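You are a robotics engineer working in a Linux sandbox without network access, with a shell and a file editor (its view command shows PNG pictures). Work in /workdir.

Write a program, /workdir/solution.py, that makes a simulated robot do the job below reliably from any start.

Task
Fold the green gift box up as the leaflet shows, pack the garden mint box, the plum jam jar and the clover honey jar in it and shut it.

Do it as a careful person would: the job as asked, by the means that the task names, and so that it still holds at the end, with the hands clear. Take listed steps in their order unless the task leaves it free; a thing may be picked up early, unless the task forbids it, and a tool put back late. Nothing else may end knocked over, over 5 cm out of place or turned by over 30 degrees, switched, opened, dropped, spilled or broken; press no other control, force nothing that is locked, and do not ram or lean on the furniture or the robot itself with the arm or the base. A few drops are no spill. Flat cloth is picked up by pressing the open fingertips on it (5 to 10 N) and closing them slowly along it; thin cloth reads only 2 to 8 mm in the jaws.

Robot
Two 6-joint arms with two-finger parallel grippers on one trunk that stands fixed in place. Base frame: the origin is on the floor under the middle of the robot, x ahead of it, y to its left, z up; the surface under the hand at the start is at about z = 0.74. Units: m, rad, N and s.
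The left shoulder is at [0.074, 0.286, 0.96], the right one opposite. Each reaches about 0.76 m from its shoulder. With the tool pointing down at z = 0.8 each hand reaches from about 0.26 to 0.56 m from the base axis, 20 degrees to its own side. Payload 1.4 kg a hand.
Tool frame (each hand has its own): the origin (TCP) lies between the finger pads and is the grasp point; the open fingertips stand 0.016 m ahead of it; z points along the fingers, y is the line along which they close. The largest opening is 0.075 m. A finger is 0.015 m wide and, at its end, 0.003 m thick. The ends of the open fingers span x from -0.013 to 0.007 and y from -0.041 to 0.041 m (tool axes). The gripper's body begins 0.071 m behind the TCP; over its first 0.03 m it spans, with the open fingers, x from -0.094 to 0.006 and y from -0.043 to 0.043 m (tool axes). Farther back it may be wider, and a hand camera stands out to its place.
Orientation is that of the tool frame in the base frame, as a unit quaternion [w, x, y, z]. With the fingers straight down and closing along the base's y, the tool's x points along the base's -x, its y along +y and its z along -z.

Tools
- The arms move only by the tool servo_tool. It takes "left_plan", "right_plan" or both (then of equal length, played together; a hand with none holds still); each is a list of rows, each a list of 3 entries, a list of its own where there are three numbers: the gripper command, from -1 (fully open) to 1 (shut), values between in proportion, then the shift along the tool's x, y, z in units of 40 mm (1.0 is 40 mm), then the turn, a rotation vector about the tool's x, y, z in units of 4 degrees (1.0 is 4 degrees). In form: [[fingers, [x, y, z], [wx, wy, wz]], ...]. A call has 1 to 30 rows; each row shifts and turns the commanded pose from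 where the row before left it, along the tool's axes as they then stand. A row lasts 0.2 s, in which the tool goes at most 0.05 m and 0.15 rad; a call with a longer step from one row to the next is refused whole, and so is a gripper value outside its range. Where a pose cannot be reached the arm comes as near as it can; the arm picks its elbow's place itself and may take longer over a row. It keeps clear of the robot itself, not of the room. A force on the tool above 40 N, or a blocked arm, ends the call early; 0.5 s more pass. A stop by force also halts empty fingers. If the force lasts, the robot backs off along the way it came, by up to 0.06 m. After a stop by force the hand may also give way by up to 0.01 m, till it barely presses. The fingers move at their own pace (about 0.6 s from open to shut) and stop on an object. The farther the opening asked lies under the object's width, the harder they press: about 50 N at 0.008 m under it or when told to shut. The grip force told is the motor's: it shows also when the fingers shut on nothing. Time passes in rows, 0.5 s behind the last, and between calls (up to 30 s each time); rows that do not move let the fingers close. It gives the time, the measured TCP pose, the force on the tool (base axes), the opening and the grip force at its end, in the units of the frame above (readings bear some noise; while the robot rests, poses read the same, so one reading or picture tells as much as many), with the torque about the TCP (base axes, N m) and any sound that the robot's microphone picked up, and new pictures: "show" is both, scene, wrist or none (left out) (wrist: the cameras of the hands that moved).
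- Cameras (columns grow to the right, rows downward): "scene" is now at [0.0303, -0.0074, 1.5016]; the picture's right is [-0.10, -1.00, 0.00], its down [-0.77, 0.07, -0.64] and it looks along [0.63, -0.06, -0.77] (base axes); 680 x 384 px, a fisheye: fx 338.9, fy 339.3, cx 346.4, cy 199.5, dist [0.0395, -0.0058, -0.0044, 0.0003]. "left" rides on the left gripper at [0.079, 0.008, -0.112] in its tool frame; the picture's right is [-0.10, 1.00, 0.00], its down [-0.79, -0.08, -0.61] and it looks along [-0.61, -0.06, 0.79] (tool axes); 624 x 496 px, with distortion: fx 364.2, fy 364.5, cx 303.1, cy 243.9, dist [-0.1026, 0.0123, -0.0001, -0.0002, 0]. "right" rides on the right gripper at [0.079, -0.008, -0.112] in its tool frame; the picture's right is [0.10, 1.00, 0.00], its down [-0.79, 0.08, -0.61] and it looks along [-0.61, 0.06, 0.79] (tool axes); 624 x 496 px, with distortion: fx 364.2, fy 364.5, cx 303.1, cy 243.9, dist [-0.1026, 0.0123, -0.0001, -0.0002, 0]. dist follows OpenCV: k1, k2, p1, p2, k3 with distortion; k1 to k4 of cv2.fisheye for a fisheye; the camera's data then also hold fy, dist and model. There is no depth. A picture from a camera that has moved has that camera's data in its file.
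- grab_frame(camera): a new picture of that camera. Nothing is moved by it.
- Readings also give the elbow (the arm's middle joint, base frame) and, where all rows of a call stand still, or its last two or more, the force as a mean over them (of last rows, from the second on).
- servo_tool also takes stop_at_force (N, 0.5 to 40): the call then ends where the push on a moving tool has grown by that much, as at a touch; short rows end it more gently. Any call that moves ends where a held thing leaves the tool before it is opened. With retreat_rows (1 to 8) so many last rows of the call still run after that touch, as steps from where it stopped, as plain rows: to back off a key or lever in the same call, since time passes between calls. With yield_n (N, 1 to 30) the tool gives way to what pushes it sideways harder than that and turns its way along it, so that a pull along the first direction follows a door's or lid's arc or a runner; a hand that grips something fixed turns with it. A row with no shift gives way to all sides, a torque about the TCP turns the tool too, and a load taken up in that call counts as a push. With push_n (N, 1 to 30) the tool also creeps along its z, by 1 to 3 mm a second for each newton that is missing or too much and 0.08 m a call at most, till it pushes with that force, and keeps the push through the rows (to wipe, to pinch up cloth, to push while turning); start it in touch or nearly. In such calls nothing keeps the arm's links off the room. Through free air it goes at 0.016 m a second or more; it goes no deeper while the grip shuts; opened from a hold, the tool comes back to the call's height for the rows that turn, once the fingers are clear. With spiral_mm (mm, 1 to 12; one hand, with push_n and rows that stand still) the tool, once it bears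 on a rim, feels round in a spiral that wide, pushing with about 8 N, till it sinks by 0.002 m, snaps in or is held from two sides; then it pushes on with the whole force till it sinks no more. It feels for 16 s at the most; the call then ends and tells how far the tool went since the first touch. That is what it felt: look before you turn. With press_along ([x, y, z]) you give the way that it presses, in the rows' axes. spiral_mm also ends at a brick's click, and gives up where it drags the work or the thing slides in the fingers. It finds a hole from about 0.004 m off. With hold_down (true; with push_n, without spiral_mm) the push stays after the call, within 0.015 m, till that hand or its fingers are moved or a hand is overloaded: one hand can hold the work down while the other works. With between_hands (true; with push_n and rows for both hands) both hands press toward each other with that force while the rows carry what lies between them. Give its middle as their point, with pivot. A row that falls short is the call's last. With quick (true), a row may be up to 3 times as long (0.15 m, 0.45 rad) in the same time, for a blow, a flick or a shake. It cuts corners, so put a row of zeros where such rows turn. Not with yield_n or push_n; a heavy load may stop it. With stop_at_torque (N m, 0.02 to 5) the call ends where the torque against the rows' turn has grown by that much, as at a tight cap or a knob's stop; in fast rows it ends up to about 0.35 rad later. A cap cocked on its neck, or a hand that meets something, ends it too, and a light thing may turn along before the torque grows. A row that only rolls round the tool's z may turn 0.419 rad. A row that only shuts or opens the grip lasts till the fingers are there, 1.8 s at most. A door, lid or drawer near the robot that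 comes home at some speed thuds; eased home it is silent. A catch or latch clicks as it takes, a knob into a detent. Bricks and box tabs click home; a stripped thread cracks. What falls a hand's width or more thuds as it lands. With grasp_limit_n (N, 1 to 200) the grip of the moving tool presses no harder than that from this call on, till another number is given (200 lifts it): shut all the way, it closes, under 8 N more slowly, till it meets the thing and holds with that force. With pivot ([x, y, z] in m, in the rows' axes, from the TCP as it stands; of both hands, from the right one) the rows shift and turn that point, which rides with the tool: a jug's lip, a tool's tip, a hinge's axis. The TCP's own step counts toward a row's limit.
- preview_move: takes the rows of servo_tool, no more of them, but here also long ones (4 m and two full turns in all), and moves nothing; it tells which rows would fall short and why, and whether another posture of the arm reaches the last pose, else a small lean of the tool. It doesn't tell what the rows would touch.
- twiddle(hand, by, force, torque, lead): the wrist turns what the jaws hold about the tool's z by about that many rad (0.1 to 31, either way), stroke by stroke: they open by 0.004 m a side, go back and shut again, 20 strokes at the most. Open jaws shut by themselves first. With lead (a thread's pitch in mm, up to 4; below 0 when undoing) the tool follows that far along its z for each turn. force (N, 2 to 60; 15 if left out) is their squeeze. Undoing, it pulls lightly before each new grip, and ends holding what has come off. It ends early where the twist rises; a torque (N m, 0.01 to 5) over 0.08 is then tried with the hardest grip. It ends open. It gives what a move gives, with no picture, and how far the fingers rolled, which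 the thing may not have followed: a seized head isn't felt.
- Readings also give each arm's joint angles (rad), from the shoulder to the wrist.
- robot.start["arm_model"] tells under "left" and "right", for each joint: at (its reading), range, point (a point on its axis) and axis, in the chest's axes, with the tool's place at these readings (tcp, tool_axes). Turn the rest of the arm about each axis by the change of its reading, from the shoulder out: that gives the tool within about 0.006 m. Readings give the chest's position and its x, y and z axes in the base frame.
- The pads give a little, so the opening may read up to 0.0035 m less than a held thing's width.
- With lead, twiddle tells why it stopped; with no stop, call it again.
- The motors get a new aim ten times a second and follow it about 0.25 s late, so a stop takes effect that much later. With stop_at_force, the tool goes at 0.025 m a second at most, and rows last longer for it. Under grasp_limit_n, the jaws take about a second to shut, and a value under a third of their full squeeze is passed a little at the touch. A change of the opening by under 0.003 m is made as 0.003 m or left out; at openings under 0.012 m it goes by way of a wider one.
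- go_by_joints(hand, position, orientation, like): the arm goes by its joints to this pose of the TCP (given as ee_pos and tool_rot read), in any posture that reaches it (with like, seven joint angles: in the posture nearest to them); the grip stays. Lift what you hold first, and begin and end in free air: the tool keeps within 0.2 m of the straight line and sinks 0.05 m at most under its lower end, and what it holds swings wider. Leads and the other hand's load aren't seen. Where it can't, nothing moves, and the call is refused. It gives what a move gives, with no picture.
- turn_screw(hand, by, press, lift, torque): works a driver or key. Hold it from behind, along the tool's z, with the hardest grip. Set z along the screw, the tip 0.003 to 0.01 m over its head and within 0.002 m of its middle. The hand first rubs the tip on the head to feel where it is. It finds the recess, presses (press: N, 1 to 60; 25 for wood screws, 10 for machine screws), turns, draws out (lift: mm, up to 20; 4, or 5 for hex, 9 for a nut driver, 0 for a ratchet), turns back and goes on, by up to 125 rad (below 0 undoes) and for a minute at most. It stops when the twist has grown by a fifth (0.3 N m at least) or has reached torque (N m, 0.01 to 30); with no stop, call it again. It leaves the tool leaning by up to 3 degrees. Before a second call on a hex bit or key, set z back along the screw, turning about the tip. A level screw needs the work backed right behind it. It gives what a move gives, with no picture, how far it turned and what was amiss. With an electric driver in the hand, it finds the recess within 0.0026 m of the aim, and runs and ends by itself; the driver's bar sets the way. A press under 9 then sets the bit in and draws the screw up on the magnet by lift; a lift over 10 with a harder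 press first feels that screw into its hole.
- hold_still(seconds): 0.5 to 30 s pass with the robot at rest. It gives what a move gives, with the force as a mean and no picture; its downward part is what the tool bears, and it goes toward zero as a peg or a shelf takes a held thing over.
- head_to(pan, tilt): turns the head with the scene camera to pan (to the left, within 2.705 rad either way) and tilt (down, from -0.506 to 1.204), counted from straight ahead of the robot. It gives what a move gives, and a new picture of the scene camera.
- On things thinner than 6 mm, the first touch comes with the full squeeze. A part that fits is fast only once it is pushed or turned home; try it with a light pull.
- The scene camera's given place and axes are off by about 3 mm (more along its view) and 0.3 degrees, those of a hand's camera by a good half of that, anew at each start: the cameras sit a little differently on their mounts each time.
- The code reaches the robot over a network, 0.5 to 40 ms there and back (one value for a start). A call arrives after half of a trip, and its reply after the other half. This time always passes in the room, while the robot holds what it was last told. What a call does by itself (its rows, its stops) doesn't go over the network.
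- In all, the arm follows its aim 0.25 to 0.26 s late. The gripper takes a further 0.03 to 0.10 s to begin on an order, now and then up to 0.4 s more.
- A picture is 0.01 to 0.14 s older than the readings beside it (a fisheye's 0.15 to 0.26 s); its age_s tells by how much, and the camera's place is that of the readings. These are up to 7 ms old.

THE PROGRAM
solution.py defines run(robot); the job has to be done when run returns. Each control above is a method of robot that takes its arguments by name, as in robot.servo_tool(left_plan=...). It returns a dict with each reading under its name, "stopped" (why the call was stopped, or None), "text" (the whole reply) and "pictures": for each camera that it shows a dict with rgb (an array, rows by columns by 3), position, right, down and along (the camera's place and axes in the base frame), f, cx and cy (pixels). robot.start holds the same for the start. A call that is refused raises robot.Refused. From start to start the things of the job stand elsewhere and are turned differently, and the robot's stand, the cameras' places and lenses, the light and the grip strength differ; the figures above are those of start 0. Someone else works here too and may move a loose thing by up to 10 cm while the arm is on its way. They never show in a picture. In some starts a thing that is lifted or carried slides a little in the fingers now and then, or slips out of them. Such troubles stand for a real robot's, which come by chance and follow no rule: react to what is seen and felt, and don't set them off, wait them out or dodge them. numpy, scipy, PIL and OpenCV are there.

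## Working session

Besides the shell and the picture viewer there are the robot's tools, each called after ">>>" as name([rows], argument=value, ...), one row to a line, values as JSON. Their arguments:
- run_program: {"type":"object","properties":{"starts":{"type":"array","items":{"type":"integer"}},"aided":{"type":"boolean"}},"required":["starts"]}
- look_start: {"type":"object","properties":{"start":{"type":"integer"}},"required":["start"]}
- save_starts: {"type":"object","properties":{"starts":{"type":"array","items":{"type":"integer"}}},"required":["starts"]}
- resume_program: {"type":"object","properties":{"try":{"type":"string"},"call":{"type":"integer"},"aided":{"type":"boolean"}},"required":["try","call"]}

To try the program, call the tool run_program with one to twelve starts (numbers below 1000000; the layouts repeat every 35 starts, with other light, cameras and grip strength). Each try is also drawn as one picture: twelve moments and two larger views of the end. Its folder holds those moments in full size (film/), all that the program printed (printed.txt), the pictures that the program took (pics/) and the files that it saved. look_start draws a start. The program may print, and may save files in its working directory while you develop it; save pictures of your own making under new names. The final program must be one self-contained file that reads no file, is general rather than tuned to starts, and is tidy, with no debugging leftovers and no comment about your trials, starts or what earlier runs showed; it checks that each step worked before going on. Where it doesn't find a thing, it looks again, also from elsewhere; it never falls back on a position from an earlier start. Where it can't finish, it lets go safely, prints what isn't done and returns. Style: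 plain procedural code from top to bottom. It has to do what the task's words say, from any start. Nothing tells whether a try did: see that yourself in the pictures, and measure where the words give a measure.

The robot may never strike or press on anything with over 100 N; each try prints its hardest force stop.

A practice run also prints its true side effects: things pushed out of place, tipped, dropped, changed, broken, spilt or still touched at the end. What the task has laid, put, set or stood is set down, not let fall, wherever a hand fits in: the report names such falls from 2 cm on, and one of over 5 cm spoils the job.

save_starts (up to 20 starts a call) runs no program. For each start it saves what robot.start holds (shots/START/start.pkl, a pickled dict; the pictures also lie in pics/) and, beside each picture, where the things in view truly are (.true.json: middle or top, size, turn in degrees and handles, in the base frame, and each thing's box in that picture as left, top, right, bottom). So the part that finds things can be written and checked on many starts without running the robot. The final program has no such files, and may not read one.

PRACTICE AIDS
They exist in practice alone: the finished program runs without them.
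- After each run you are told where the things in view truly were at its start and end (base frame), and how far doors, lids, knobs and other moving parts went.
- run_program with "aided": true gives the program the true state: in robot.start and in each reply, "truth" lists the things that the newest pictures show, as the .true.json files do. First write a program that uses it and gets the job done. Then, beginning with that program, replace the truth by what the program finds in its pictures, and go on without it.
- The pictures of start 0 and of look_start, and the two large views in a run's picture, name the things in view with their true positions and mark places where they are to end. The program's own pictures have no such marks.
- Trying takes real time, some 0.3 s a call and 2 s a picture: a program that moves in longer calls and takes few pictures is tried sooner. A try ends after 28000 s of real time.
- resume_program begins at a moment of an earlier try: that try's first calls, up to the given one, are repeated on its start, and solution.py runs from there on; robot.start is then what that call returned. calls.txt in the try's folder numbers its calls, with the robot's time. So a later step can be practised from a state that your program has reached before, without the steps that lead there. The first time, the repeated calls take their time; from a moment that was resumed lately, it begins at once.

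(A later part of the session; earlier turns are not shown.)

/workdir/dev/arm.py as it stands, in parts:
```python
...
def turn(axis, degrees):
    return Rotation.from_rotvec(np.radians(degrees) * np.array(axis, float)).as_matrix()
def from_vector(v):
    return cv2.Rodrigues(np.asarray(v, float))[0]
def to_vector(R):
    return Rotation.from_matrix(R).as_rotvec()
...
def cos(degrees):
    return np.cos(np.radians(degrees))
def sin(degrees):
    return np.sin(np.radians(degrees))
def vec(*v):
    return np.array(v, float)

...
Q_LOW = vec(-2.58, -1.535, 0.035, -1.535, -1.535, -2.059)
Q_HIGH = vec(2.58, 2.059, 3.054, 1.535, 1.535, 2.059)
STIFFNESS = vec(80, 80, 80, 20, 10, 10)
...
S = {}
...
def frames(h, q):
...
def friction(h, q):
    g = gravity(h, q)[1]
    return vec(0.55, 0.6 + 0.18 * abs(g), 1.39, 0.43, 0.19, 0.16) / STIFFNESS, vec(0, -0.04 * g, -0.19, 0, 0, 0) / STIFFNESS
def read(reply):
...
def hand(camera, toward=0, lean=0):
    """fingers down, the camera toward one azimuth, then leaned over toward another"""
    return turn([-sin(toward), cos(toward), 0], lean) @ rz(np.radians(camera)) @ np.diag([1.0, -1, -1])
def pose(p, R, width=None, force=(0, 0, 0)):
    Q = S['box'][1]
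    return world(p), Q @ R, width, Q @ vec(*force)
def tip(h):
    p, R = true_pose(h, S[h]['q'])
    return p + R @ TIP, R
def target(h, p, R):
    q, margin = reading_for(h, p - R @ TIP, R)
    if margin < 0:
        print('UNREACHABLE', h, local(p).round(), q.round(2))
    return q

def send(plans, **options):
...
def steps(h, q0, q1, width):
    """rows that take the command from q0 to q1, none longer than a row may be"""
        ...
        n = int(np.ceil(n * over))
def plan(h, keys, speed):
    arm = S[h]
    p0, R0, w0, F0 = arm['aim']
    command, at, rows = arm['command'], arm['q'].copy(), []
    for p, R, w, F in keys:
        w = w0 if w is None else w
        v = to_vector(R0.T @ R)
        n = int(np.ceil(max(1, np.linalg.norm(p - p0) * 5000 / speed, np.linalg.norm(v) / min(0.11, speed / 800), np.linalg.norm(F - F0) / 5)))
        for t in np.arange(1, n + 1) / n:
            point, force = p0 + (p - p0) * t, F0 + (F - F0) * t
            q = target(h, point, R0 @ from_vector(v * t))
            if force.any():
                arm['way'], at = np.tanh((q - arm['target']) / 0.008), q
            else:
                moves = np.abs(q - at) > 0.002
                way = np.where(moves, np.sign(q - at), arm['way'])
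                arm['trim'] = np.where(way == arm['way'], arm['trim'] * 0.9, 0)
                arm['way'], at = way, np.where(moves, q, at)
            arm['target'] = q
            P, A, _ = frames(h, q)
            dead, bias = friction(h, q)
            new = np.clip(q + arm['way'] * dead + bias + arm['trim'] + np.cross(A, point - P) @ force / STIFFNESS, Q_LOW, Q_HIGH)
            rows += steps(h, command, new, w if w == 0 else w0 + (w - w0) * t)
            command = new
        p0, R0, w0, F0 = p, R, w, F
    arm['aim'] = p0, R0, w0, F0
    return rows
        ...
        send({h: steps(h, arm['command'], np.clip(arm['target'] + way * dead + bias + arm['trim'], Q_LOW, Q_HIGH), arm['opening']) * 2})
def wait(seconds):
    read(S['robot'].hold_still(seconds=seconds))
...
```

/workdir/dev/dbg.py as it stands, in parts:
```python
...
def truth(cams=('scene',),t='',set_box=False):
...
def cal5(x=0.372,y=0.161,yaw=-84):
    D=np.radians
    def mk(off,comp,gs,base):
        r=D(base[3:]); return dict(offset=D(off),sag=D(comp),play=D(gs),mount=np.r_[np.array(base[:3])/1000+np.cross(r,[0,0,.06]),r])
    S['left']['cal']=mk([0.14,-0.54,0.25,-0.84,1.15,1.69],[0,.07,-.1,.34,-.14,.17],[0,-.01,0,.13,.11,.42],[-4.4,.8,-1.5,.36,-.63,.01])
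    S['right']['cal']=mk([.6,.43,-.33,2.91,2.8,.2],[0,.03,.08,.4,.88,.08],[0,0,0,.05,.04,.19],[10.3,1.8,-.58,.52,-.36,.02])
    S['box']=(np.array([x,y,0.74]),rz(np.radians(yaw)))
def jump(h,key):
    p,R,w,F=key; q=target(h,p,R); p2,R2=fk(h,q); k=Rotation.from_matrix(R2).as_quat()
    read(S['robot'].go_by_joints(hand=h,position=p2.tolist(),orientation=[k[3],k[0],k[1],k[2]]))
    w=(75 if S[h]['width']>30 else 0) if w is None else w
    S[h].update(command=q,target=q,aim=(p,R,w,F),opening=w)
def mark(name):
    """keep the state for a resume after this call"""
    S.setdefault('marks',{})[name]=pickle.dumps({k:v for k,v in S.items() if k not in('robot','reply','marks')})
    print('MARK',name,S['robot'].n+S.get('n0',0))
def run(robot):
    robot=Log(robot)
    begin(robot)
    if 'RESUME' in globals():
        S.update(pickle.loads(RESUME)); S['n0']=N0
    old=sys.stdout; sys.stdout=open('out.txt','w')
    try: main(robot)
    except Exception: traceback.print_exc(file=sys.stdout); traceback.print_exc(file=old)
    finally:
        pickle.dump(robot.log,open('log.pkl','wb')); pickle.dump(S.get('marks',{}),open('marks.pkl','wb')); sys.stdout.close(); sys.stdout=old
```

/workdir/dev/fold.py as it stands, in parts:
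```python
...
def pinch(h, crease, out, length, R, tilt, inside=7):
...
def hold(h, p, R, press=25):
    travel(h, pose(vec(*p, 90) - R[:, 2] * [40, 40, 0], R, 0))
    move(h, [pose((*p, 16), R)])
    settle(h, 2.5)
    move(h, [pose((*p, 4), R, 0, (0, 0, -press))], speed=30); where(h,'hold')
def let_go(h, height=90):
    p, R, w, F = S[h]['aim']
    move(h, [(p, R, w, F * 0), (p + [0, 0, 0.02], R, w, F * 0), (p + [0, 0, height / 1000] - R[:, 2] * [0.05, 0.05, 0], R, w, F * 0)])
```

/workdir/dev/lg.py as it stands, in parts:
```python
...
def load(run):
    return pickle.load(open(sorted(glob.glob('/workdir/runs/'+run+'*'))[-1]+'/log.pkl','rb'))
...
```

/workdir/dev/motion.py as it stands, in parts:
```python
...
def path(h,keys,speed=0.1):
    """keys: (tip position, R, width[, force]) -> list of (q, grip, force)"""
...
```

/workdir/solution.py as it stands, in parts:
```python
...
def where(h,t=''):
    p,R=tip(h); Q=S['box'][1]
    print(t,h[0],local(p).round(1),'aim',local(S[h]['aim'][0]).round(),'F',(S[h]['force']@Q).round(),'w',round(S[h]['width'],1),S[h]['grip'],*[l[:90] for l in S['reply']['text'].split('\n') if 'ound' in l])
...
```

View /workdir/dev/t.jpg

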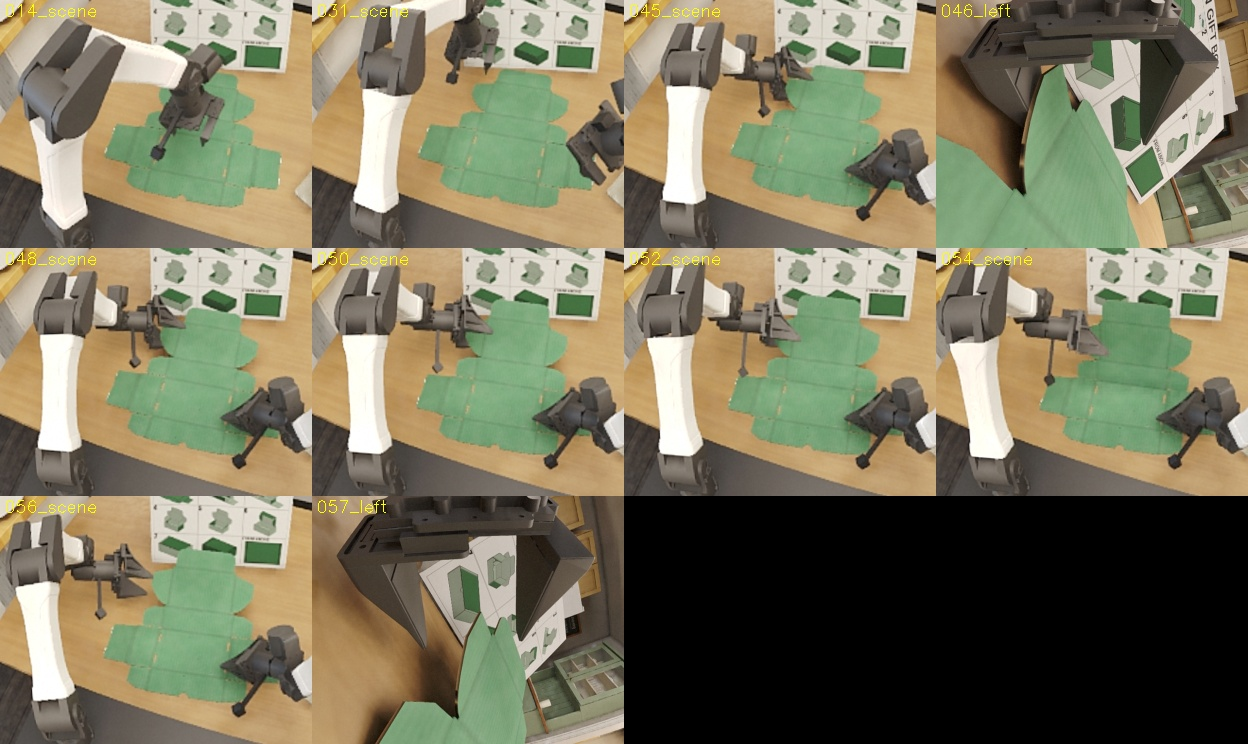

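```bash
cd /workdir/dev; python3 - <<'EOF'
s=open('arm.py').read()
a=s.index("def plan(h"); b=s.index("def wait(")
s=s[:a]+'''def command_for(h, point, force):
    """the joint command that holds the present target against friction and gives this push"""
    arm = S[h]
    P, A, _ = frames(h, arm['target'])
    dead, bias = friction(h, arm['target'])
    lead = arm['way'] * dead + bias + arm['trim'] + np.cross(A, point - P) @ force / STIFFNESS
    return np.clip(arm['target'] + lead, Q_LOW, Q_HIGH)
def plan(h, keys, speed):
    arm = S[h]
    p0, R0, w0, F0 = arm['aim']
    command, at, rows = arm['command'], arm['q'].copy(), []
    for p, R, w, F in keys:
        w = w0 if w is None else w
        v = to_vector(R0.T @ R)
        n = int(np.ceil(max(1, np.linalg.norm(p - p0) * 5000 / speed, np.linalg.norm(v) / min(0.11, speed / 800), np.linalg.norm(F - F0) / 5)))
        for t in np.arange(1, n + 1) / n:
            point, force = p0 + (p - p0) * t, F0 + (F - F0) * t
            q = target(h, point, R0 @ from_vector(v * t))
            if force.any():
                arm['way'], at = np.tanh((q - arm['target']) / 0.004), q
                arm['trim'] = arm['trim'] * 0.8
            else:
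                moves = np.abs(q - at) > 0.002
                way = np.where(moves, np.sign(q - at), arm['way'])
                arm['trim'] = np.where(way == arm['way'], arm['trim'] * 0.9, 0)
                arm['way'], at = way, np.where(moves, q, at)
            arm['target'] = q
            new = command_for(h, point, force)
            rows += steps(h, command, new, w if w == 0 else w0 + (w - w0) * t)
            command = new
        p0, R0, w0, F0 = p, R, w, F
    arm['aim'] = p0, R0, w0, F0
    return rows
def move(h, keys, speed=120, rest=1, **options):
    rows = plan(h, keys, speed)
    send({h: rows + rows[-1:] * rest}, **options)
def move_both(left, right, speed=120, rest=1, **options):
    plans = {'left': plan('left', left, speed), 'right': plan('right', right, speed)}
    n = max(len(rows) for rows in plans.values()) + rest
    send({h: rows + rows[-1:] * (n - len(rows)) for h, rows in plans.items()}, **options)
def travel(h, key):
    arm = S[h]
    p, R, w, F = key
    w = arm['opening'] if w is None else w
    q = target(h, p, R)
    arm.update(aim=(p, R, w, F), target=q, way=np.sign(q - arm['q']), trim=np.zeros(6))
    rows = steps(h, arm['command'], command_for(h, p, F), w)
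    send({h: rows + rows[-1:]})
def settle(h, within=1.5, tries=3):
    arm = S[h]
    for _ in range(tries):
        if np.linalg.norm(tip(h)[0] - arm['aim'][0]) * 1000 < within:
            return
        error = arm['target'] - arm['q']
        way = np.where(np.abs(error) > 0.0015, np.sign(error), arm['way'])
        arm['trim'] = np.clip(np.where(way * arm['way'] > 0, arm['trim'] + error, 0), -0.06, 0.06)
        arm['way'] = way
        send({h: steps(h, arm['command'], command_for(h, arm['aim'][0], arm['aim'][3]), arm['opening']) * 2})
'''+s[b:]
s=s.replace("send({h: steps(h, arm['command'], command_for(h, arm['aim'][0], arm['aim'][3]), arm['opening']) * 2})","rows = steps(h, arm['command'], command_for(h, arm['aim'][0], arm['aim'][3]), arm['opening'])\n        send({h: rows + rows[-1:]})")
open('arm.py','w').write(s)
s=open('mk').read()
s=s.replace("""[-1])
    src+=""","""[-1])
    m=re.search(r'N0=(\\d+)',open(run+'/solution.py').read().split('RESUME=b')[-1][-20:]); n+=int(os.environ.get('OFF',0))
    src+=""")
open('mk','w').write(s)
EOF
head -14 ../runs/023_start5/calls.txt | cut -c1-100; tail -3 ../runs/023_start5/calls.txt | cut -c1-100
```

```text
1 1.1 s go_by_joints
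2 2.0 s go_by_joints
3 3.1 s head_to
4 4.2 s hold_still
5 5.7 s servo_tool
6 6.8 s servo_tool
7 7.9 s servo_tool
8 9.9 s servo_tool
9 11.2 s servo_tool
10 11.2 s grab_frame
11 12.5 s go_by_joints
12 13.8 s go_by_joints
13 14.8 s hold_still
14 16.1 s servo_tool
45 57.5 s servo_tool
46 57.6 s grab_frame
47 57.6 s grab_frame
```

```bash
cd /workdir/dev; cat > mk <<'EOF'
#!/usr/bin/env python3
# mk exp.py [RUN MARK]
import sys,os,glob,pickle,re
os.chdir('/workdir/dev')
src=''.join(open(f).read() for f in ['arm.py','vis.py','fold.py','dbg.py',sys.argv[1]] if os.path.exists(f))
if len(sys.argv)>2:
    run=sorted(glob.glob('/workdir/runs/'+sys.argv[2]+'*'))[-1]
    n=int(re.findall(r'MARK %s (\d+)'%sys.argv[3],open(run+'/out.txt').read())[-1])
    n+=int(open(run+'/calls.txt').read().strip().split('\n')[-1].split()[0])-pickle.load(open(run+'/log.pkl','rb'))[-1][0]
    src+='\nRESUME=%r\n'%(pickle.load(open(run+'/marks.pkl','rb'))[sys.argv[3]])
    print('resume',os.path.basename(run),n)
open('/workdir/solution.py','w').write(src); compile(src,'s','exec')
os.system('python3 chk.py')
EOF
sed -i "s/; S\['n0'\]=N0//; s/S\['robot'\].n+S.get('n0',0)/S['robot'].n/" dbg.py
cat > e14.py <<'EOF'
def low(p,az,lean,roll,F=(0,0,0),w=75):
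    R=hand(az+90,az,lean)@turn([0,0,1],roll); return pose(vec(*p)-R@[7,w/2,0],R,w,F)
def on(th,r,x=-68): return vec(x,59+r*cos(th)+1.5*sin(th),1.5+r*sin(th)-1.5*cos(th))
def push(th,r): return vec(0,-sin(th),cos(th))*(100+1.8*th)/r
def main(robot):
    h='left'; truth(set_box=True)
    for th,az,lean,roll,r in((85,188,78,38,76),(98,186,78,45,76)):
        move(h,[low(on(th,r),az,lean,roll,push(th,r))],speed=60,rest=2); where(h,'up%d'%th); truth(('scene',))
    wait(3)
    move(h,[low(on(60,76),192,78,20),low(on(28,80),196,74,5),low(on(28,80,-160),203,70,5)]); truth(('scene',),set_box=True)
    mark('c')
    move(h,[low(on(22,84,-160),195,68,0,w=0)],rest=2); move(h,[low(on(22,84),190,68,0,w=0)]); where(h,'in'); truth(('scene','left'))
    for th,az,lean,roll,r in((50,180,70,0,76),(80,175,65,0,74),(110,170,58,0,74),(125,170,55,0,74),(139,170,52,0,74)):
        move(h,[low(on(th,r),az,lean,roll,push(th,r),0)],speed=70,rest=2); where(h,'up%d'%th); truth(('scene',))
    settle(h,3,2); where(h); truth(('scene','right')); mark('d')
    wait(10)
    move(h,[low(on(th,74),az,lean,0,w=0) for th,az,lean in((115,170,56),(90,175,62),(65,180,68))]+[low(on(65,74,-170),190,60,0,w=0)]); truth(('scene',),set_box=True)
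    let_go('right');truth(('scene','left','right'))
    mark('e')
EOF
./mk e14.py 023 b
```

```text
sim time 21 near body []
resume 023_start5 44
```

>>> resume_program(try="023_start5", call=44, aided=true)

```text
start 5: the program ran to its end; ended at 92 s after 32 calls; force stops 0; side effects: none; picture: runs/024_start5/film.png
truly, at the start (base frame, m): green gift box middle [0.359, 0.138, 0.741], turned -82.0 degrees; garden mint box middle [0.359, -0.195, 0.758], turned 62.0 degrees; green gift box inside top [0.363, 0.138, 0.743], turned -82.0 degrees; plum jam jar middle [0.505, -0.274, 0.764], turned 62.0 degrees; clover honey jar middle [0.432, -0.234, 0.764], turned 62.0 degrees; green gift box front wall middle [0.27, 0.125, 0.741], turned to 0.0 degrees (shut 90.0, open 0.0); green gift box right front ear middle [0.288, 0.005, 0.741], turned to -0.0 degrees (shut 90.0, open 0.0); green gift box right outer wall middle [0.378, 0.009, 0.741], turned to -0.0 degrees (shut 90.0, open 0.0); green gift box right wall top middle [0.383, -0.026, 0.741], turned to 0.0 degrees (shut 90.0, open 0.0); green gift box back wall middle [0.449, 0.151, 0.741], turned to -0.0 degrees (shut 90.0, open 0.0); preserves tray middle [0.43, -0.233, 0.745], turned 62.0 degrees; green gift box right back ear middle [0.465, 0.03, 0.741], turned to 0.0 degrees (shut 90.0, open 0.0); green gift box right inner wall middle [0.388, -0.06, 0.741], turned to 0.0 degrees (shut 90.0, open 0.0); green gift box left front ear middle [0.253, 0.245, 0.741], turned to -0.0 degrees (shut 90.0, open 0.0); green gift box left outer wall middle [0.34, 0.266, 0.741], turned to -0.0 degrees (shut 90.0, open 0.0); green gift box left back ear middle [0.43, 0.27, 0.741], turned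 to 0.0 degrees (shut 90.0, open 0.0)
truly, at the end (base frame, m): green gift box middle [0.368, 0.161, 0.741], turned -82.0 degrees; garden mint box middle [0.359, -0.195, 0.758], turned 62.0 degrees; green gift box inside top [0.372, 0.162, 0.743], turned -82.0 degrees; plum jam jar middle [0.505, -0.274, 0.764], turned 62.0 degrees; green gift box left back ear middle [0.415, 0.29, 0.771], turned to -0.8 degrees (shut 90.0, open 0.0); green gift box left lid wing middle [0.426, 0.28, 0.862], turned to 13.2 degrees (shut 90.0, open 0.0); green gift box right front ear middle [0.297, 0.028, 0.742], turned to 1.2 degrees (shut 90.0, open 0.0); green gift box right outer wall middle [0.387, 0.032, 0.742], turned to 0.5 degrees (shut 90.0, open 0.0); green gift box left inner wall middle [0.34, 0.358, 0.742], turned to -0.2 degrees (shut 90.0, open 0.0); green gift box left wall top middle [0.345, 0.324, 0.742], turned to -0.2 degrees (shut 90.0, open 0.0); green gift box right wall top middle [0.392, -0.002, 0.742], turned to 0.6 degrees (shut 90.0, open 0.0); green gift box left outer wall middle [0.35, 0.29, 0.742], turned to 0.2 degrees (shut 90.0, open 0.0); green gift box right lid wing middle [0.465, 0.064, 0.86], turned to -5.7 degrees (shut 90.0, open 0.0); green gift box right back ear middle [0.45, 0.05, 0.771], turned to -0.8 degrees (shut 90.0, open 0.0); green gift box right inner wall middle [0.397, -0.036, 0.743], turned to 0.0 degrees (shut 90.0, open 0.0); green gift box front wall middle [0.279, 0.148, 0.742], turned to 0.1 degrees (shut 90.0, open 0.0)
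truly, parts that move: green gift box front wall turns from 90 (shut) to 0 (open) degrees: 0 at the start, 0 to 0.1 on the way, 0.1 at the end; green gift box right front ear turns from 90 (shut) to 0 (open) degrees: -0 at the start, -0 to 2.1 on the way, 1.2 at the end; green gift box right outer wall turns from 90 (shut) to 0 (open) degrees: -0 at the start, -0 to 2.2 on the way, 0.5 at the end; green gift box right wall top turns from 90 (shut) to 0 (open) degrees: 0 at the start, 0 to 0.6 on the way, 0.6 at the end; green gift box back wall turns from 90 (shut) to 0 (open) degrees: -0 at the start, -0.1 to 138.8 on the way, 80 at the end; green gift box right back ear turns from 90 (shut) to 0 (open) degrees: 0 at the start, -8.3 to 0 on the way, -0.8 at the end; green gift box right inner wall turns from 90 (shut) to 0 (open) degrees: 0 at the start, 0 to 0 on the way, 0 at the end; green gift box left front ear turns from 90 (shut) to 0 (open) degrees: -0 at the start, -0 to -0 on the way, 0 at the end
```

```bash
cd /workdir/dev; rm t.jpg; ./pr 024; CROP=130,70,330 python3 sh.py 024 scene,left,right 5 0.42
```

```text
== /workdir/runs/024_start5
 T #1 ([0.368, 0.16, 0.741], -82.0, 0) B=61 lid=5 llw=14 row=1
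up85 l [-61.3 60. 113.7] aim [-59. 51. 110.] F [-2. 5. 1.] w 75.0 0.1
 T #3 ([0.368, 0.16, 0.741], -82.0, 0) B=78 lid=1 llw=10 row=1
up98 l [-63.2 40.7 112.2] aim [-59. 29. 108.] F [-4. 5. 1.] w 75.0 0.0
 T #5 ([0.368, 0.16, 0.741], -82.0, 0) B=88 lid=-2 llw=7 row=1
 T #8 ([0.368, 0.16, 0.741], -82.0, 0) B=42 llw=14 row=1
MARK c 8
in l [-72.1 143.7 31.3] aim [-69. 144. 32.] F [-3. 3. -2.] w 0.0 37.2
 T #12 ([0.37, 0.16, 0.741], -83.0, 0) B=41 llw=20
up50 l [-69.6 113.4 56.5] aim [-68. 116. 59.] F [0. -3. 0.] w 0.0 37.6
 T #14 ([0.371, 0.16, 0.741], -84.0, 0) B=57 llw=26
up80 l [-72.4 87.7 73.5] aim [-67. 80. 74.] F [-4. 6. -2.] w 0.0 38.1
 T #16 ([0.371, 0.16, 0.745], -84.0, 2) B=78 lid=-5 llw=15 rfe=2 row=2
up110 l [-66. 49.5 64.6] aim [-67. 42. 72.] F [-4. 6. -0.] w 0.0 37.8
 T #18 ([0.369, 0.161, 0.741], -82.0, 0) B=107 lid=1 llw=13 rbe=-1 rfe=1 row=1 rwt=1
up125 l [-67.2 19. 59.3] aim [-67. 25. 63.] F [-1. 4. 1.] w 0.0 37.7
 T #20 ([0.368, 0.161, 0.741], -82.0, 0) B=131 lid=1 llw=13 rbe=-1 rfe=1 rlw=-3 row=1 rwt=1
up139 l [-68.2 13.7 54.2] aim [-67. 11. 51.] F [-2. 6. 4.] w 0.0 38.2
 T #22 ([0.368, 0.161, 0.741], -82.0, 0) B=136 lbe=-2 lid=1 llw=13 rbe=-3 rfe=1 rlw=-12 rwt=1
 l [-67.6 11.1 52.7] aim [-67. 11. 51.] F [-3. 3. 6.] w 0.0 37.5
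 T #25 ([0.368, 0.161, 0.741], -82.0, 0) B=138 lbe=-5 llw=13 rbe=-5 rfe=1 rlw=-15 rwt=1
MARK d 25
 T #28 ([0.368, 0.161, 0.741], -82.0, 0) B=80 lbe=-1 llw=13 rbe=-1 rfe=1 rlw=-6 rwt=1
 T #32 ([0.368, 0.161, 0.741], -82.0, 0) lbe=-1 llw=13 rbe=-1 rfe=1 rlw=-6 rwt=1
MARK e 32
```

View /workdir/dev/t.jpg

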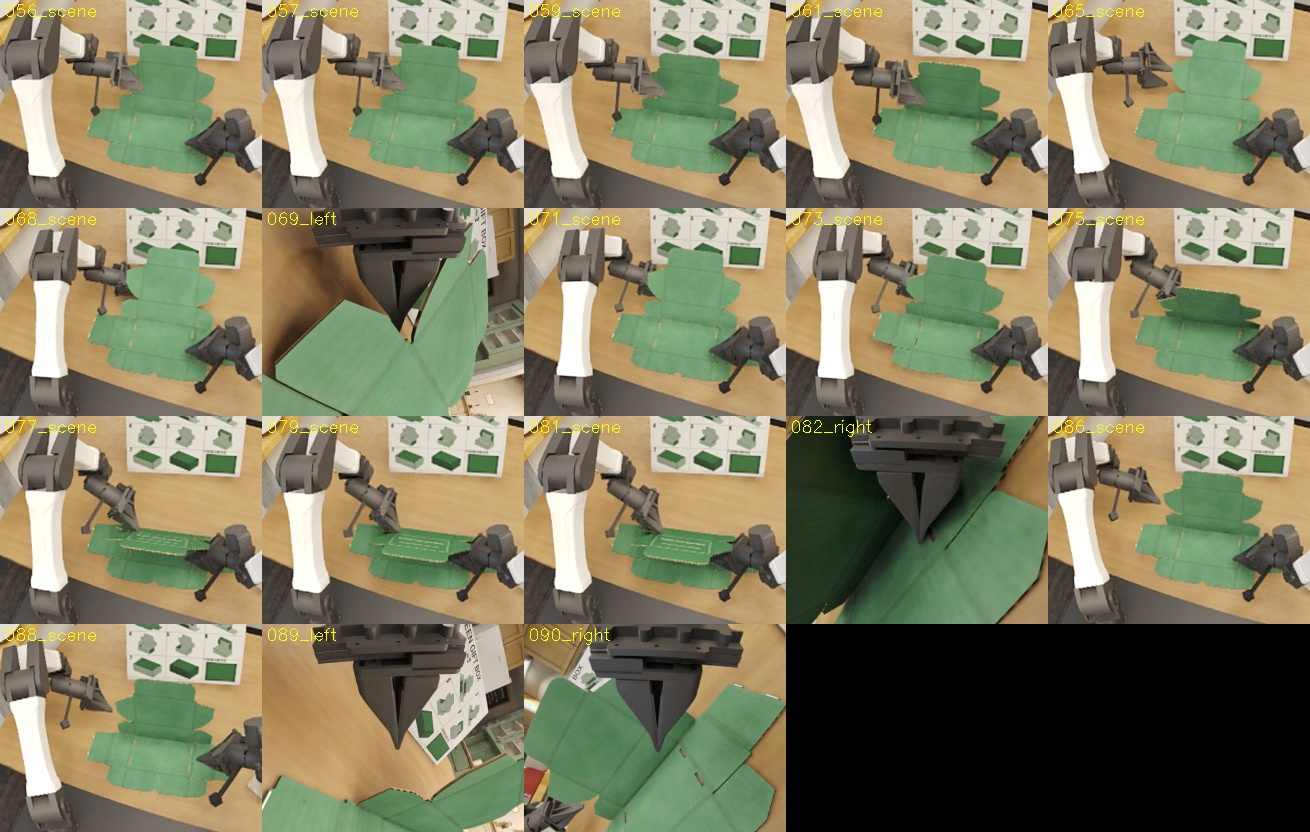

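```bash
cd /workdir/dev
cat > e15.py <<'EOF'
def main(robot):
    h='left'; truth(set_box=True)
    hold('right',(58,15),hand(-12,-12,33))
    X=-40; R0=hand(180,180,30)
    def pad(th,r,w,F=(0,0,0),tilt=0,dy=0,dz=0):
        R=turn([1,0,0],-tilt)@R0
        p=vec(X,-59-r*cos(th)-1.5*sin(th)+dy,1.5+r*sin(th)-1.5*cos(th)+dz)
        s=np.sign(R[1,1]); return pose(p-R@[7,-s*w/2,0],R,w,F)
    travel(h,pose((-170,-60,130),hand(200,200,30),70))
    travel(h,pad(0,62.6,70,tilt=-5,dy=-5,dz=70)); move(h,[pad(0,62.6,70,tilt=-5,dy=-5,dz=10)]); settle(h); where(h,'hover')
    move(h,[pad(0,62.6,70,(0,0,-4),tilt=-5,dy=-5)],speed=30); where(h,'down')
    move(h,[pad(0,62.6,70,(0,11,-2),tilt=-5)],speed=30,rest=2); where(h,'push'); truth(('scene','left'))
    for ks in ([(6,62.6,70,(0,10,1.5),-2),(15,62.6,70,(0,9,1),0)],[(30,62.6,70,(0,7,0),0),(45,62.6,65,(0,6,0),0)],[(60,61,60,(0,5,0),0),(75,54,50,(0,5,0),0),(90,50,45,(0,5,0),0)],[(110,50,40,(0,5,-2),0),(130,50,40,(0,4,-4),0),(146,50,40,(0,3,-6),0)]):
        move(h,[pad(*k) for k in ks],speed=50,rest=2); where(h,'up%d'%ks[-1][0]); a=truth(('scene','left'))
    settle(h,3,2); where(h); truth(('scene','right')); mark('d')
    wait(10)
    move(h,[pad(th,50,w) for th,w in((120,40),(95,45),(70,60))]+[pad(70,50,60,dz=50)]); truth(('scene','left'),set_box=True)
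    mark('e')
EOF
./mk e15.py 024 e
```

```text
sim time 24 near body []
resume 024_start5 76
```

>>> resume_program(try="024_start5", call=76, aided=true)

```text
start 5: the program ran to its end; ended at 131 s after 32 calls; force stops 0; side effects: gift box is still touched; picture: runs/025_start5/film.png
truly, at the start (base frame, m): green gift box middle [0.359, 0.138, 0.741], turned -82.0 degrees; garden mint box middle [0.359, -0.195, 0.758], turned 62.0 degrees; green gift box inside top [0.363, 0.138, 0.743], turned -82.0 degrees; plum jam jar middle [0.505, -0.274, 0.764], turned 62.0 degrees; clover honey jar middle [0.432, -0.234, 0.764], turned 62.0 degrees; green gift box front wall middle [0.27, 0.125, 0.741], turned to 0.0 degrees (shut 90.0, open 0.0); green gift box right front ear middle [0.288, 0.005, 0.741], turned to -0.0 degrees (shut 90.0, open 0.0); green gift box right outer wall middle [0.378, 0.009, 0.741], turned to -0.0 degrees (shut 90.0, open 0.0); green gift box right wall top middle [0.383, -0.026, 0.741], turned to 0.0 degrees (shut 90.0, open 0.0); green gift box back wall middle [0.449, 0.151, 0.741], turned to -0.0 degrees (shut 90.0, open 0.0); preserves tray middle [0.43, -0.233, 0.745], turned 62.0 degrees; green gift box right back ear middle [0.465, 0.03, 0.741], turned to 0.0 degrees (shut 90.0, open 0.0); green gift box right inner wall middle [0.388, -0.06, 0.741], turned to 0.0 degrees (shut 90.0, open 0.0); green gift box left front ear middle [0.253, 0.245, 0.741], turned to -0.0 degrees (shut 90.0, open 0.0); green gift box left outer wall middle [0.34, 0.266, 0.741], turned to -0.0 degrees (shut 90.0, open 0.0); green gift box left back ear middle [0.43, 0.27, 0.741], turned to 0.0 degrees (shut 90.0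, open 0.0)
truly, at the end (base frame, m): green gift box middle [0.376, 0.164, 0.741], turned -85.0 degrees; garden mint box middle [0.359, -0.195, 0.758], turned 62.0 degrees; green gift box inside top [0.38, 0.164, 0.743], turned -85.0 degrees; green gift box right outer wall middle [0.387, 0.034, 0.742], turned to 0.3 degrees (shut 90.0, open 0.0); green gift box right back ear middle [0.451, 0.049, 0.771], turned to -0.8 degrees (shut 90.0, open 0.0); green gift box back wall middle [0.441, 0.169, 0.773], turned to 78.5 degrees (shut 90.0, open 0.0); green gift box right wall top middle [0.39, -0.001, 0.742], turned to 0.6 degrees (shut 90.0, open 0.0); green gift box right front ear middle [0.297, 0.035, 0.743], turned to 1.2 degrees (shut 90.0, open 0.0); green gift box front wall middle [0.286, 0.156, 0.742], turned to 1.2 degrees (shut 90.0, open 0.0); green gift box right inner wall middle [0.393, -0.035, 0.742], turned to 0.0 degrees (shut 90.0, open 0.0); green gift box right lid wing middle [0.47, 0.061, 0.86], turned to -5.7 degrees (shut 90.0, open 0.0); green gift box left front ear middle [0.276, 0.277, 0.742], turned to 0.1 degrees (shut 90.0, open 0.0); green gift box lid middle [0.458, 0.171, 0.86], turned to 0.3 degrees (shut 90.0, open 0.0); green gift box left lid wing middle [0.443, 0.28, 0.861], turned to 13.2 degrees (shut 90.0, open 0.0); green gift box left outer wall middle [0.364, 0.293, 0.742], turned to 0.2 degrees (shut 90.0, open 0.0); green gift box left back ear middle [0.43, 0.29, 0.771], turned to -0.8 degrees (shut 90.0, open 0.0)
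truly, parts that move: green gift box front wall turns from 90 (shut) to 0 (open) degrees: 0 at the start, 0 to 1.3 on the way, 1.2 at the end; green gift box right front ear turns from 90 (shut) to 0 (open) degrees: -0 at the start, -0 to 2.1 on the way, 1.2 at the end; green gift box right outer wall turns from 90 (shut) to 0 (open) degrees: -0 at the start, -0 to 2.2 on the way, 0.3 at the end; green gift box right wall top turns from 90 (shut) to 0 (open) degrees: 0 at the start, 0 to 0.6 on the way, 0.6 at the end; green gift box back wall turns from 90 (shut) to 0 (open) degrees: -0 at the start, -0 to 138.8 on the way, 78.5 at the end; green gift box right back ear turns from 90 (shut) to 0 (open) degrees: 0 at the start, -8.3 to 0 on the way, -0.8 at the end; green gift box right inner wall turns from 90 (shut) to 0 (open) degrees: 0 at the start, 0 to 0 on the way, 0 at the end; green gift box left front ear turns from 90 (shut) to 0 (open) degrees: -0 at the start, -0 to 0.1 on the way, 0.1 at the end
```

```bash
cd /workdir/dev; rm t.jpg; ./pr 025; CROP=130,70,330 python3 sh.py 025 scene,left,right 5 0.42
```

```text
== /workdir/runs/025_start5
 T #1 ([0.368, 0.161, 0.741], -82.0, 0) lbe=-1 llw=13 rbe=-1 rfe=1 rlw=-6 rwt=1
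hold r [66.8 5.6 -6.5] aim [58. 15. 4.] F [3. -1. 29.] w 0.0 41.3
hover l [-34.2 -91.9 16.2] aim [-34. -92. 17.] F [0. -0. -2.] w 70.0 0.1
down l [-37.7 -99.8 4.7] aim [-34. -92. 7.] F [-4. -0. 16.] w 70.0 0.1
push l [-40.8 -79. 7.2] aim [-34. -87. 7.] F [-1. -8. 2.] w 70.8 3.9
 T #12 ([0.372, 0.162, 0.741], -83.0, 0) B=79 rbe=-1 rfe=1 rlw=-6 rwt=1
up15 l [-27. -21.2 43.8] aim [-34. -85. 20.] F [1. 0. -1.] w 70.0 0.1
 T #15 ([0.375, 0.163, 0.741], -85.0, 0) B=78 F=1 lbe=-1 rbe=-1 rfe=1 rlw=-6 rwt=1
up45 l [-34.2 -35.5 59.3] aim [-34. -72. 48.] F [0. -1. -1.] w 64.0 0.0
 T #18 ([0.375, 0.163, 0.741], -85.0, 0) B=78 F=1 lbe=-1 llw=13 rbe=-1 rfe=1 rlw=-6 rwt=1
up90 l [-36. -7.6 62.1] aim [-34. -38. 55.] F [0. -2. 0.] w 44.2 0.0
 T #21 ([0.375, 0.163, 0.741], -85.0, 0) B=78 F=1 lbe=-1 llw=13 rbe=-1 rfe=1 rlw=-6 rwt=1
up146 l [-43.3 11.7 28.3] aim [-34. 2. 34.] F [-0. -2. 0.] w 40.2 0.0
 T #24 ([0.376, 0.164, 0.741], -85.0, 0) B=78 F=1 lbe=-1 llw=13 rbe=-1 rfe=1 rwt=1
 l [-42.9 1.9 30.7] aim [-34. 2. 34.] F [-0. 2. -2.] w 40.2 0.0
 T #28 ([0.376, 0.164, 0.741], -85.0, 0) B=78 F=1 lbe=-1 rbe=-1 rfe=1 rwt=1
MARK d 28
 T #32 ([0.376, 0.164, 0.741], -85.0, 0) B=78 F=1 lbe=-1 llw=13 rbe=-1 rfe=1 rlw=-6 rwt=1
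MARK e 32
```

View /workdir/dev/t.jpg

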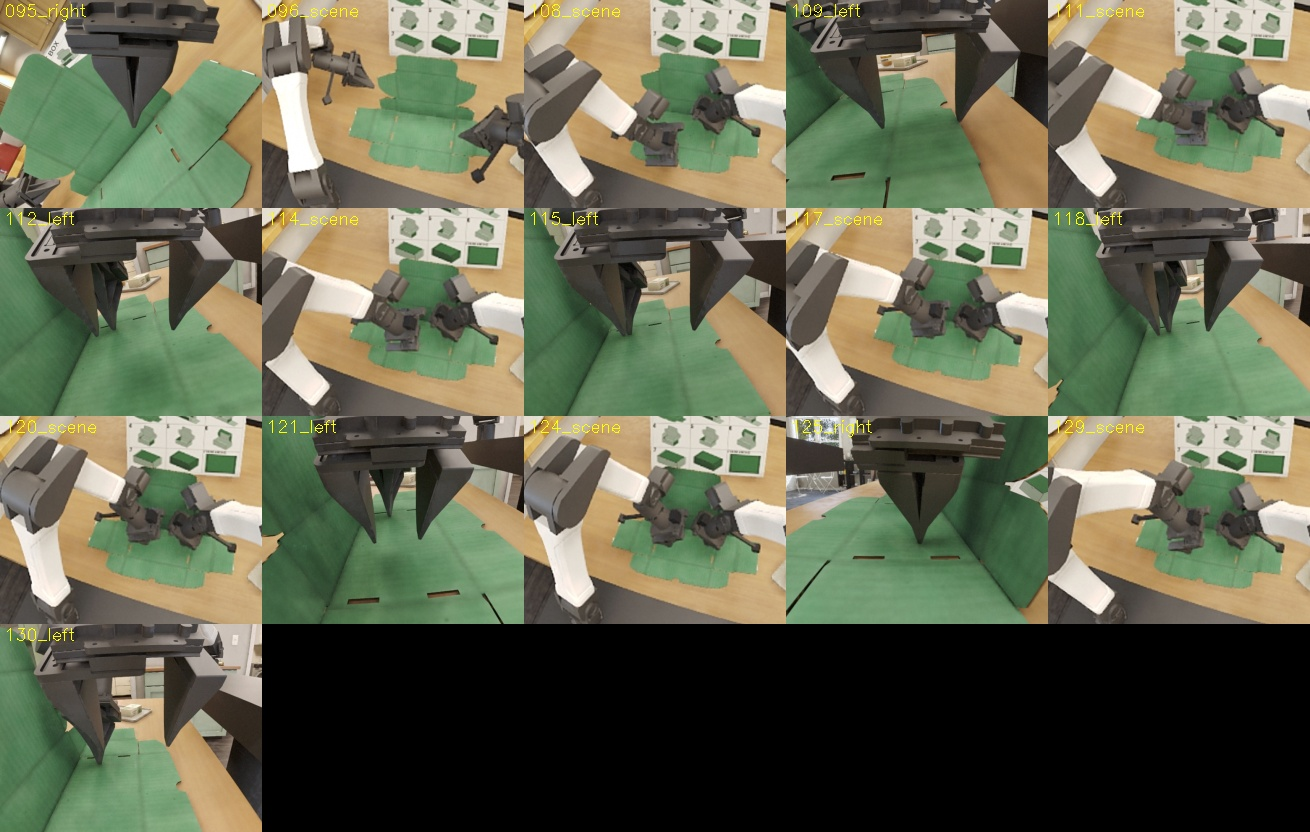

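```bash
cd /workdir/dev
cat >> fold.py <<'EOF'
def finger(p, R, width, which, force=(0, 0, 0)):
    """the pose that puts the straight edge of one fingertip (the one on the side 'which') at p"""
    return pose(vec(*p) - R @ [7, np.sign(R[:, 1] @ which) * width / 2, 0], R, width, force)
def behind(wall, x, angle, r):
    """a point on the outer face of the front (-1) or back (+1) wall"""
    return vec(x, wall * (59 + r * cos(angle) + 1.5 * sin(angle)), 1.5 + r * sin(angle) - 1.5 * cos(angle))
def spring(wall, angle, r):
    """the push that the crease of that wall takes"""
    return vec(0, -wall * sin(angle), cos(angle)) * (100 + 1.6 * angle) / r
def under_lid(angle, r, toward, lean, roll=0, width=75, x=-68, push=1):
    R = hand(toward + 90, toward, lean) @ turn([0, 0, 1], roll)
    return finger(behind(1, x, angle, r), R, width, [0, 0, -1], spring(1, angle, r) * push)
def raise_lid():
    travel('left', under_lid(30, 130, 205, 65, x=-175, push=0))
    move('left', [under_lid(4, 117, 205, 65, x=-160, push=0)])
    settle('left'); where('left','hover')
    move('left', [under_lid(4, 117, 205, 65, x=-110, push=0), under_lid(5, 117, 203, 66, push=0.5)], speed=60, rest=0)
    move('left', [under_lid(*k) for k in ((15, 110, 200, 74), (30, 82, 195, 76, 8), (50, 76, 192, 78, 20), (75, 76, 190, 78, 35), (98, 76, 186, 78, 45))], speed=70); truth()
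    wait(2)
    move('left', [under_lid(60, 76, 192, 78, 20, push=0), under_lid(28, 80, 196, 74, 5, push=0), under_lid(28, 80, 203, 70, 5, x=-160, push=0)])
def overfold_back(top):
    move('left', [under_lid(22, 84, 195, 68, width=0, x=-160, push=0)], rest=2)
    move('left', [under_lid(22, 84, 190, 68, width=0, push=0)] + [under_lid(*k, width=0) for k in
         ((50, 76, 180, 70), (80, 74, 175, 65), (110, 74, 170, 58), (125, 72, 170, 55), (top, 72, 170, 50))], speed=80)
    settle('left', 2, 3); where('left'); truth(('scene','right'))
    wait(10)
    move('left', [under_lid(*k, width=0, push=0) for k in ((115, 74, 170, 56), (90, 74, 175, 62), (65, 74, 180, 68))] + [under_lid(65, 74, 190, 60, width=0, x=-170, push=0)])
def on_front(angle, r, width, force=(0, 0, 0), shift=(0, 0, 0)):
    return finger(behind(-1, -40, angle, r) + shift, hand(180, 180, 30), width, [0, -1, 0], force)
def overfold_front(top):
    travel('left', pose((-170, -60, 130), hand(200, 200, 30), 60))
    travel('left', on_front(0, 62.6, 50, shift=(0, -7, 80)))
    move('left', [on_front(0, 62.6, 50, shift=(0, -7, 40))])
EOF
python3 - <<'EOF'
s=open('/workdir/dev/fold.py').read()
s=s[:s.index("def on_front")]+'''def on_front(angle, r, width, force=(0, 0, 0), shift=(0, 0, 0), tilt=0):
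    return finger(behind(-1, -40, angle, r) + shift, turn([1, 0, 0], tilt) @ hand(180, 180, 30), width, [0, -1, 0], force)
def overfold_front(top):
    travel('left', pose((-170, -60, 130), hand(200, 200, 30), 75))
    travel('left', on_front(0, 62.6, 75, shift=(0, -6, 80)))
    move('left', [on_front(0, 62.6, 75, shift=(0, -6, 7))]); where('left','down')
    move('left', [on_front(18, 62.6, 75, (0, 5, 0), (0, 0, -11))], speed=40); where('left','push'); truth(('scene','left'))
    move('left', [on_front(a, 62.6, 75, (0, f, 0.5), (0, 0, -11)) for a, f in ((30, 6), (45, 5.5), (60, 5))], speed=50); where('left','60'); truth(('scene','left'))
    move('left', [on_front(a, 52, w, spring(-1, a, 52)) for a, w in ((80, 60), (100, 45), (120, 40), (135, 40), (top, 40))], speed=70)
    settle('left', 2, 3); where('left'); truth(('scene','right'))
    wait(10)
    move('left', [on_front(a, 50, w) for a, w in ((120, 40), (95, 45), (70, 60))] + [on_front(70, 50, 60, shift=(0, 0, 50))])
'''
open('/workdir/dev/fold.py','w').write(s)
EOF
cat > e16.py <<'EOF'
def main(robot):
    cal5()
    jump('right',pose((200,-20,120),hand(-90),75)); jump('left',pose((-40,-70,120),hand(-90),75)); wait(.5)
    pinch('right',(168.2,0),0,60.3,hand(-90,-90,10),50,4); truth(t='rel',set_box=True)
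    travel('right',pose((280,-60,160),hand(-60,-30,20),0))
    pinch('left',(-35,-59),-90,62.6,hand(180),48,5); truth(t='rel',set_box=True)
    pinch('left',(-168.2,0),180,60.3,hand(-90),50,4); truth(t='rel',set_box=True)
    pinch('left',(-87.1,186),180,53.4,hand(-90,-90,15),46,5); truth(t='rel',set_box=True)
    mark('p')
    hold('right',(75,-25),hand(-120,-30,50))
    raise_lid(); truth(set_box=True)
    overfold_back(150); let_go('right'); truth(set_box=True)
    mark('b')
    hold('right',(58,15),hand(-12,-12,33))
    overfold_front(148); truth(('scene','left'),set_box=True)
    mark('f')
EOF
./mk e16.py
```

```text
sim time 121 near body []
UNREACHABLE right [189.  -0.  25.] [0.87 1.45 0.41 1.63 0.56 0.84]
UNREACHABLE right [188.  -0.  26.] [0.88 1.54 0.24 1.75 0.58 0.86]
UNREACHABLE right [187.   0.  27.] [0.89 1.56 0.24 1.79 0.61 0.89]
UNREACHABLE right [186.   0.  28.] [0.9  1.57 0.24 1.83 0.63 0.92]
UNREACHABLE right [185.   0.  29.] [0.91 1.59 0.24 1.87 0.65 0.96]
UNREACHABLE right [185.   0.  29.] [0.91 1.58 0.24 1.87 0.65 0.96]
UNREACHABLE right [187.   0.  28.] [0.9  1.56 0.24 1.81 0.62 0.91]
UNREACHABLE right [189.  -0.  26.] [0.88 1.54 0.24 1.74 0.58 0.86]
```

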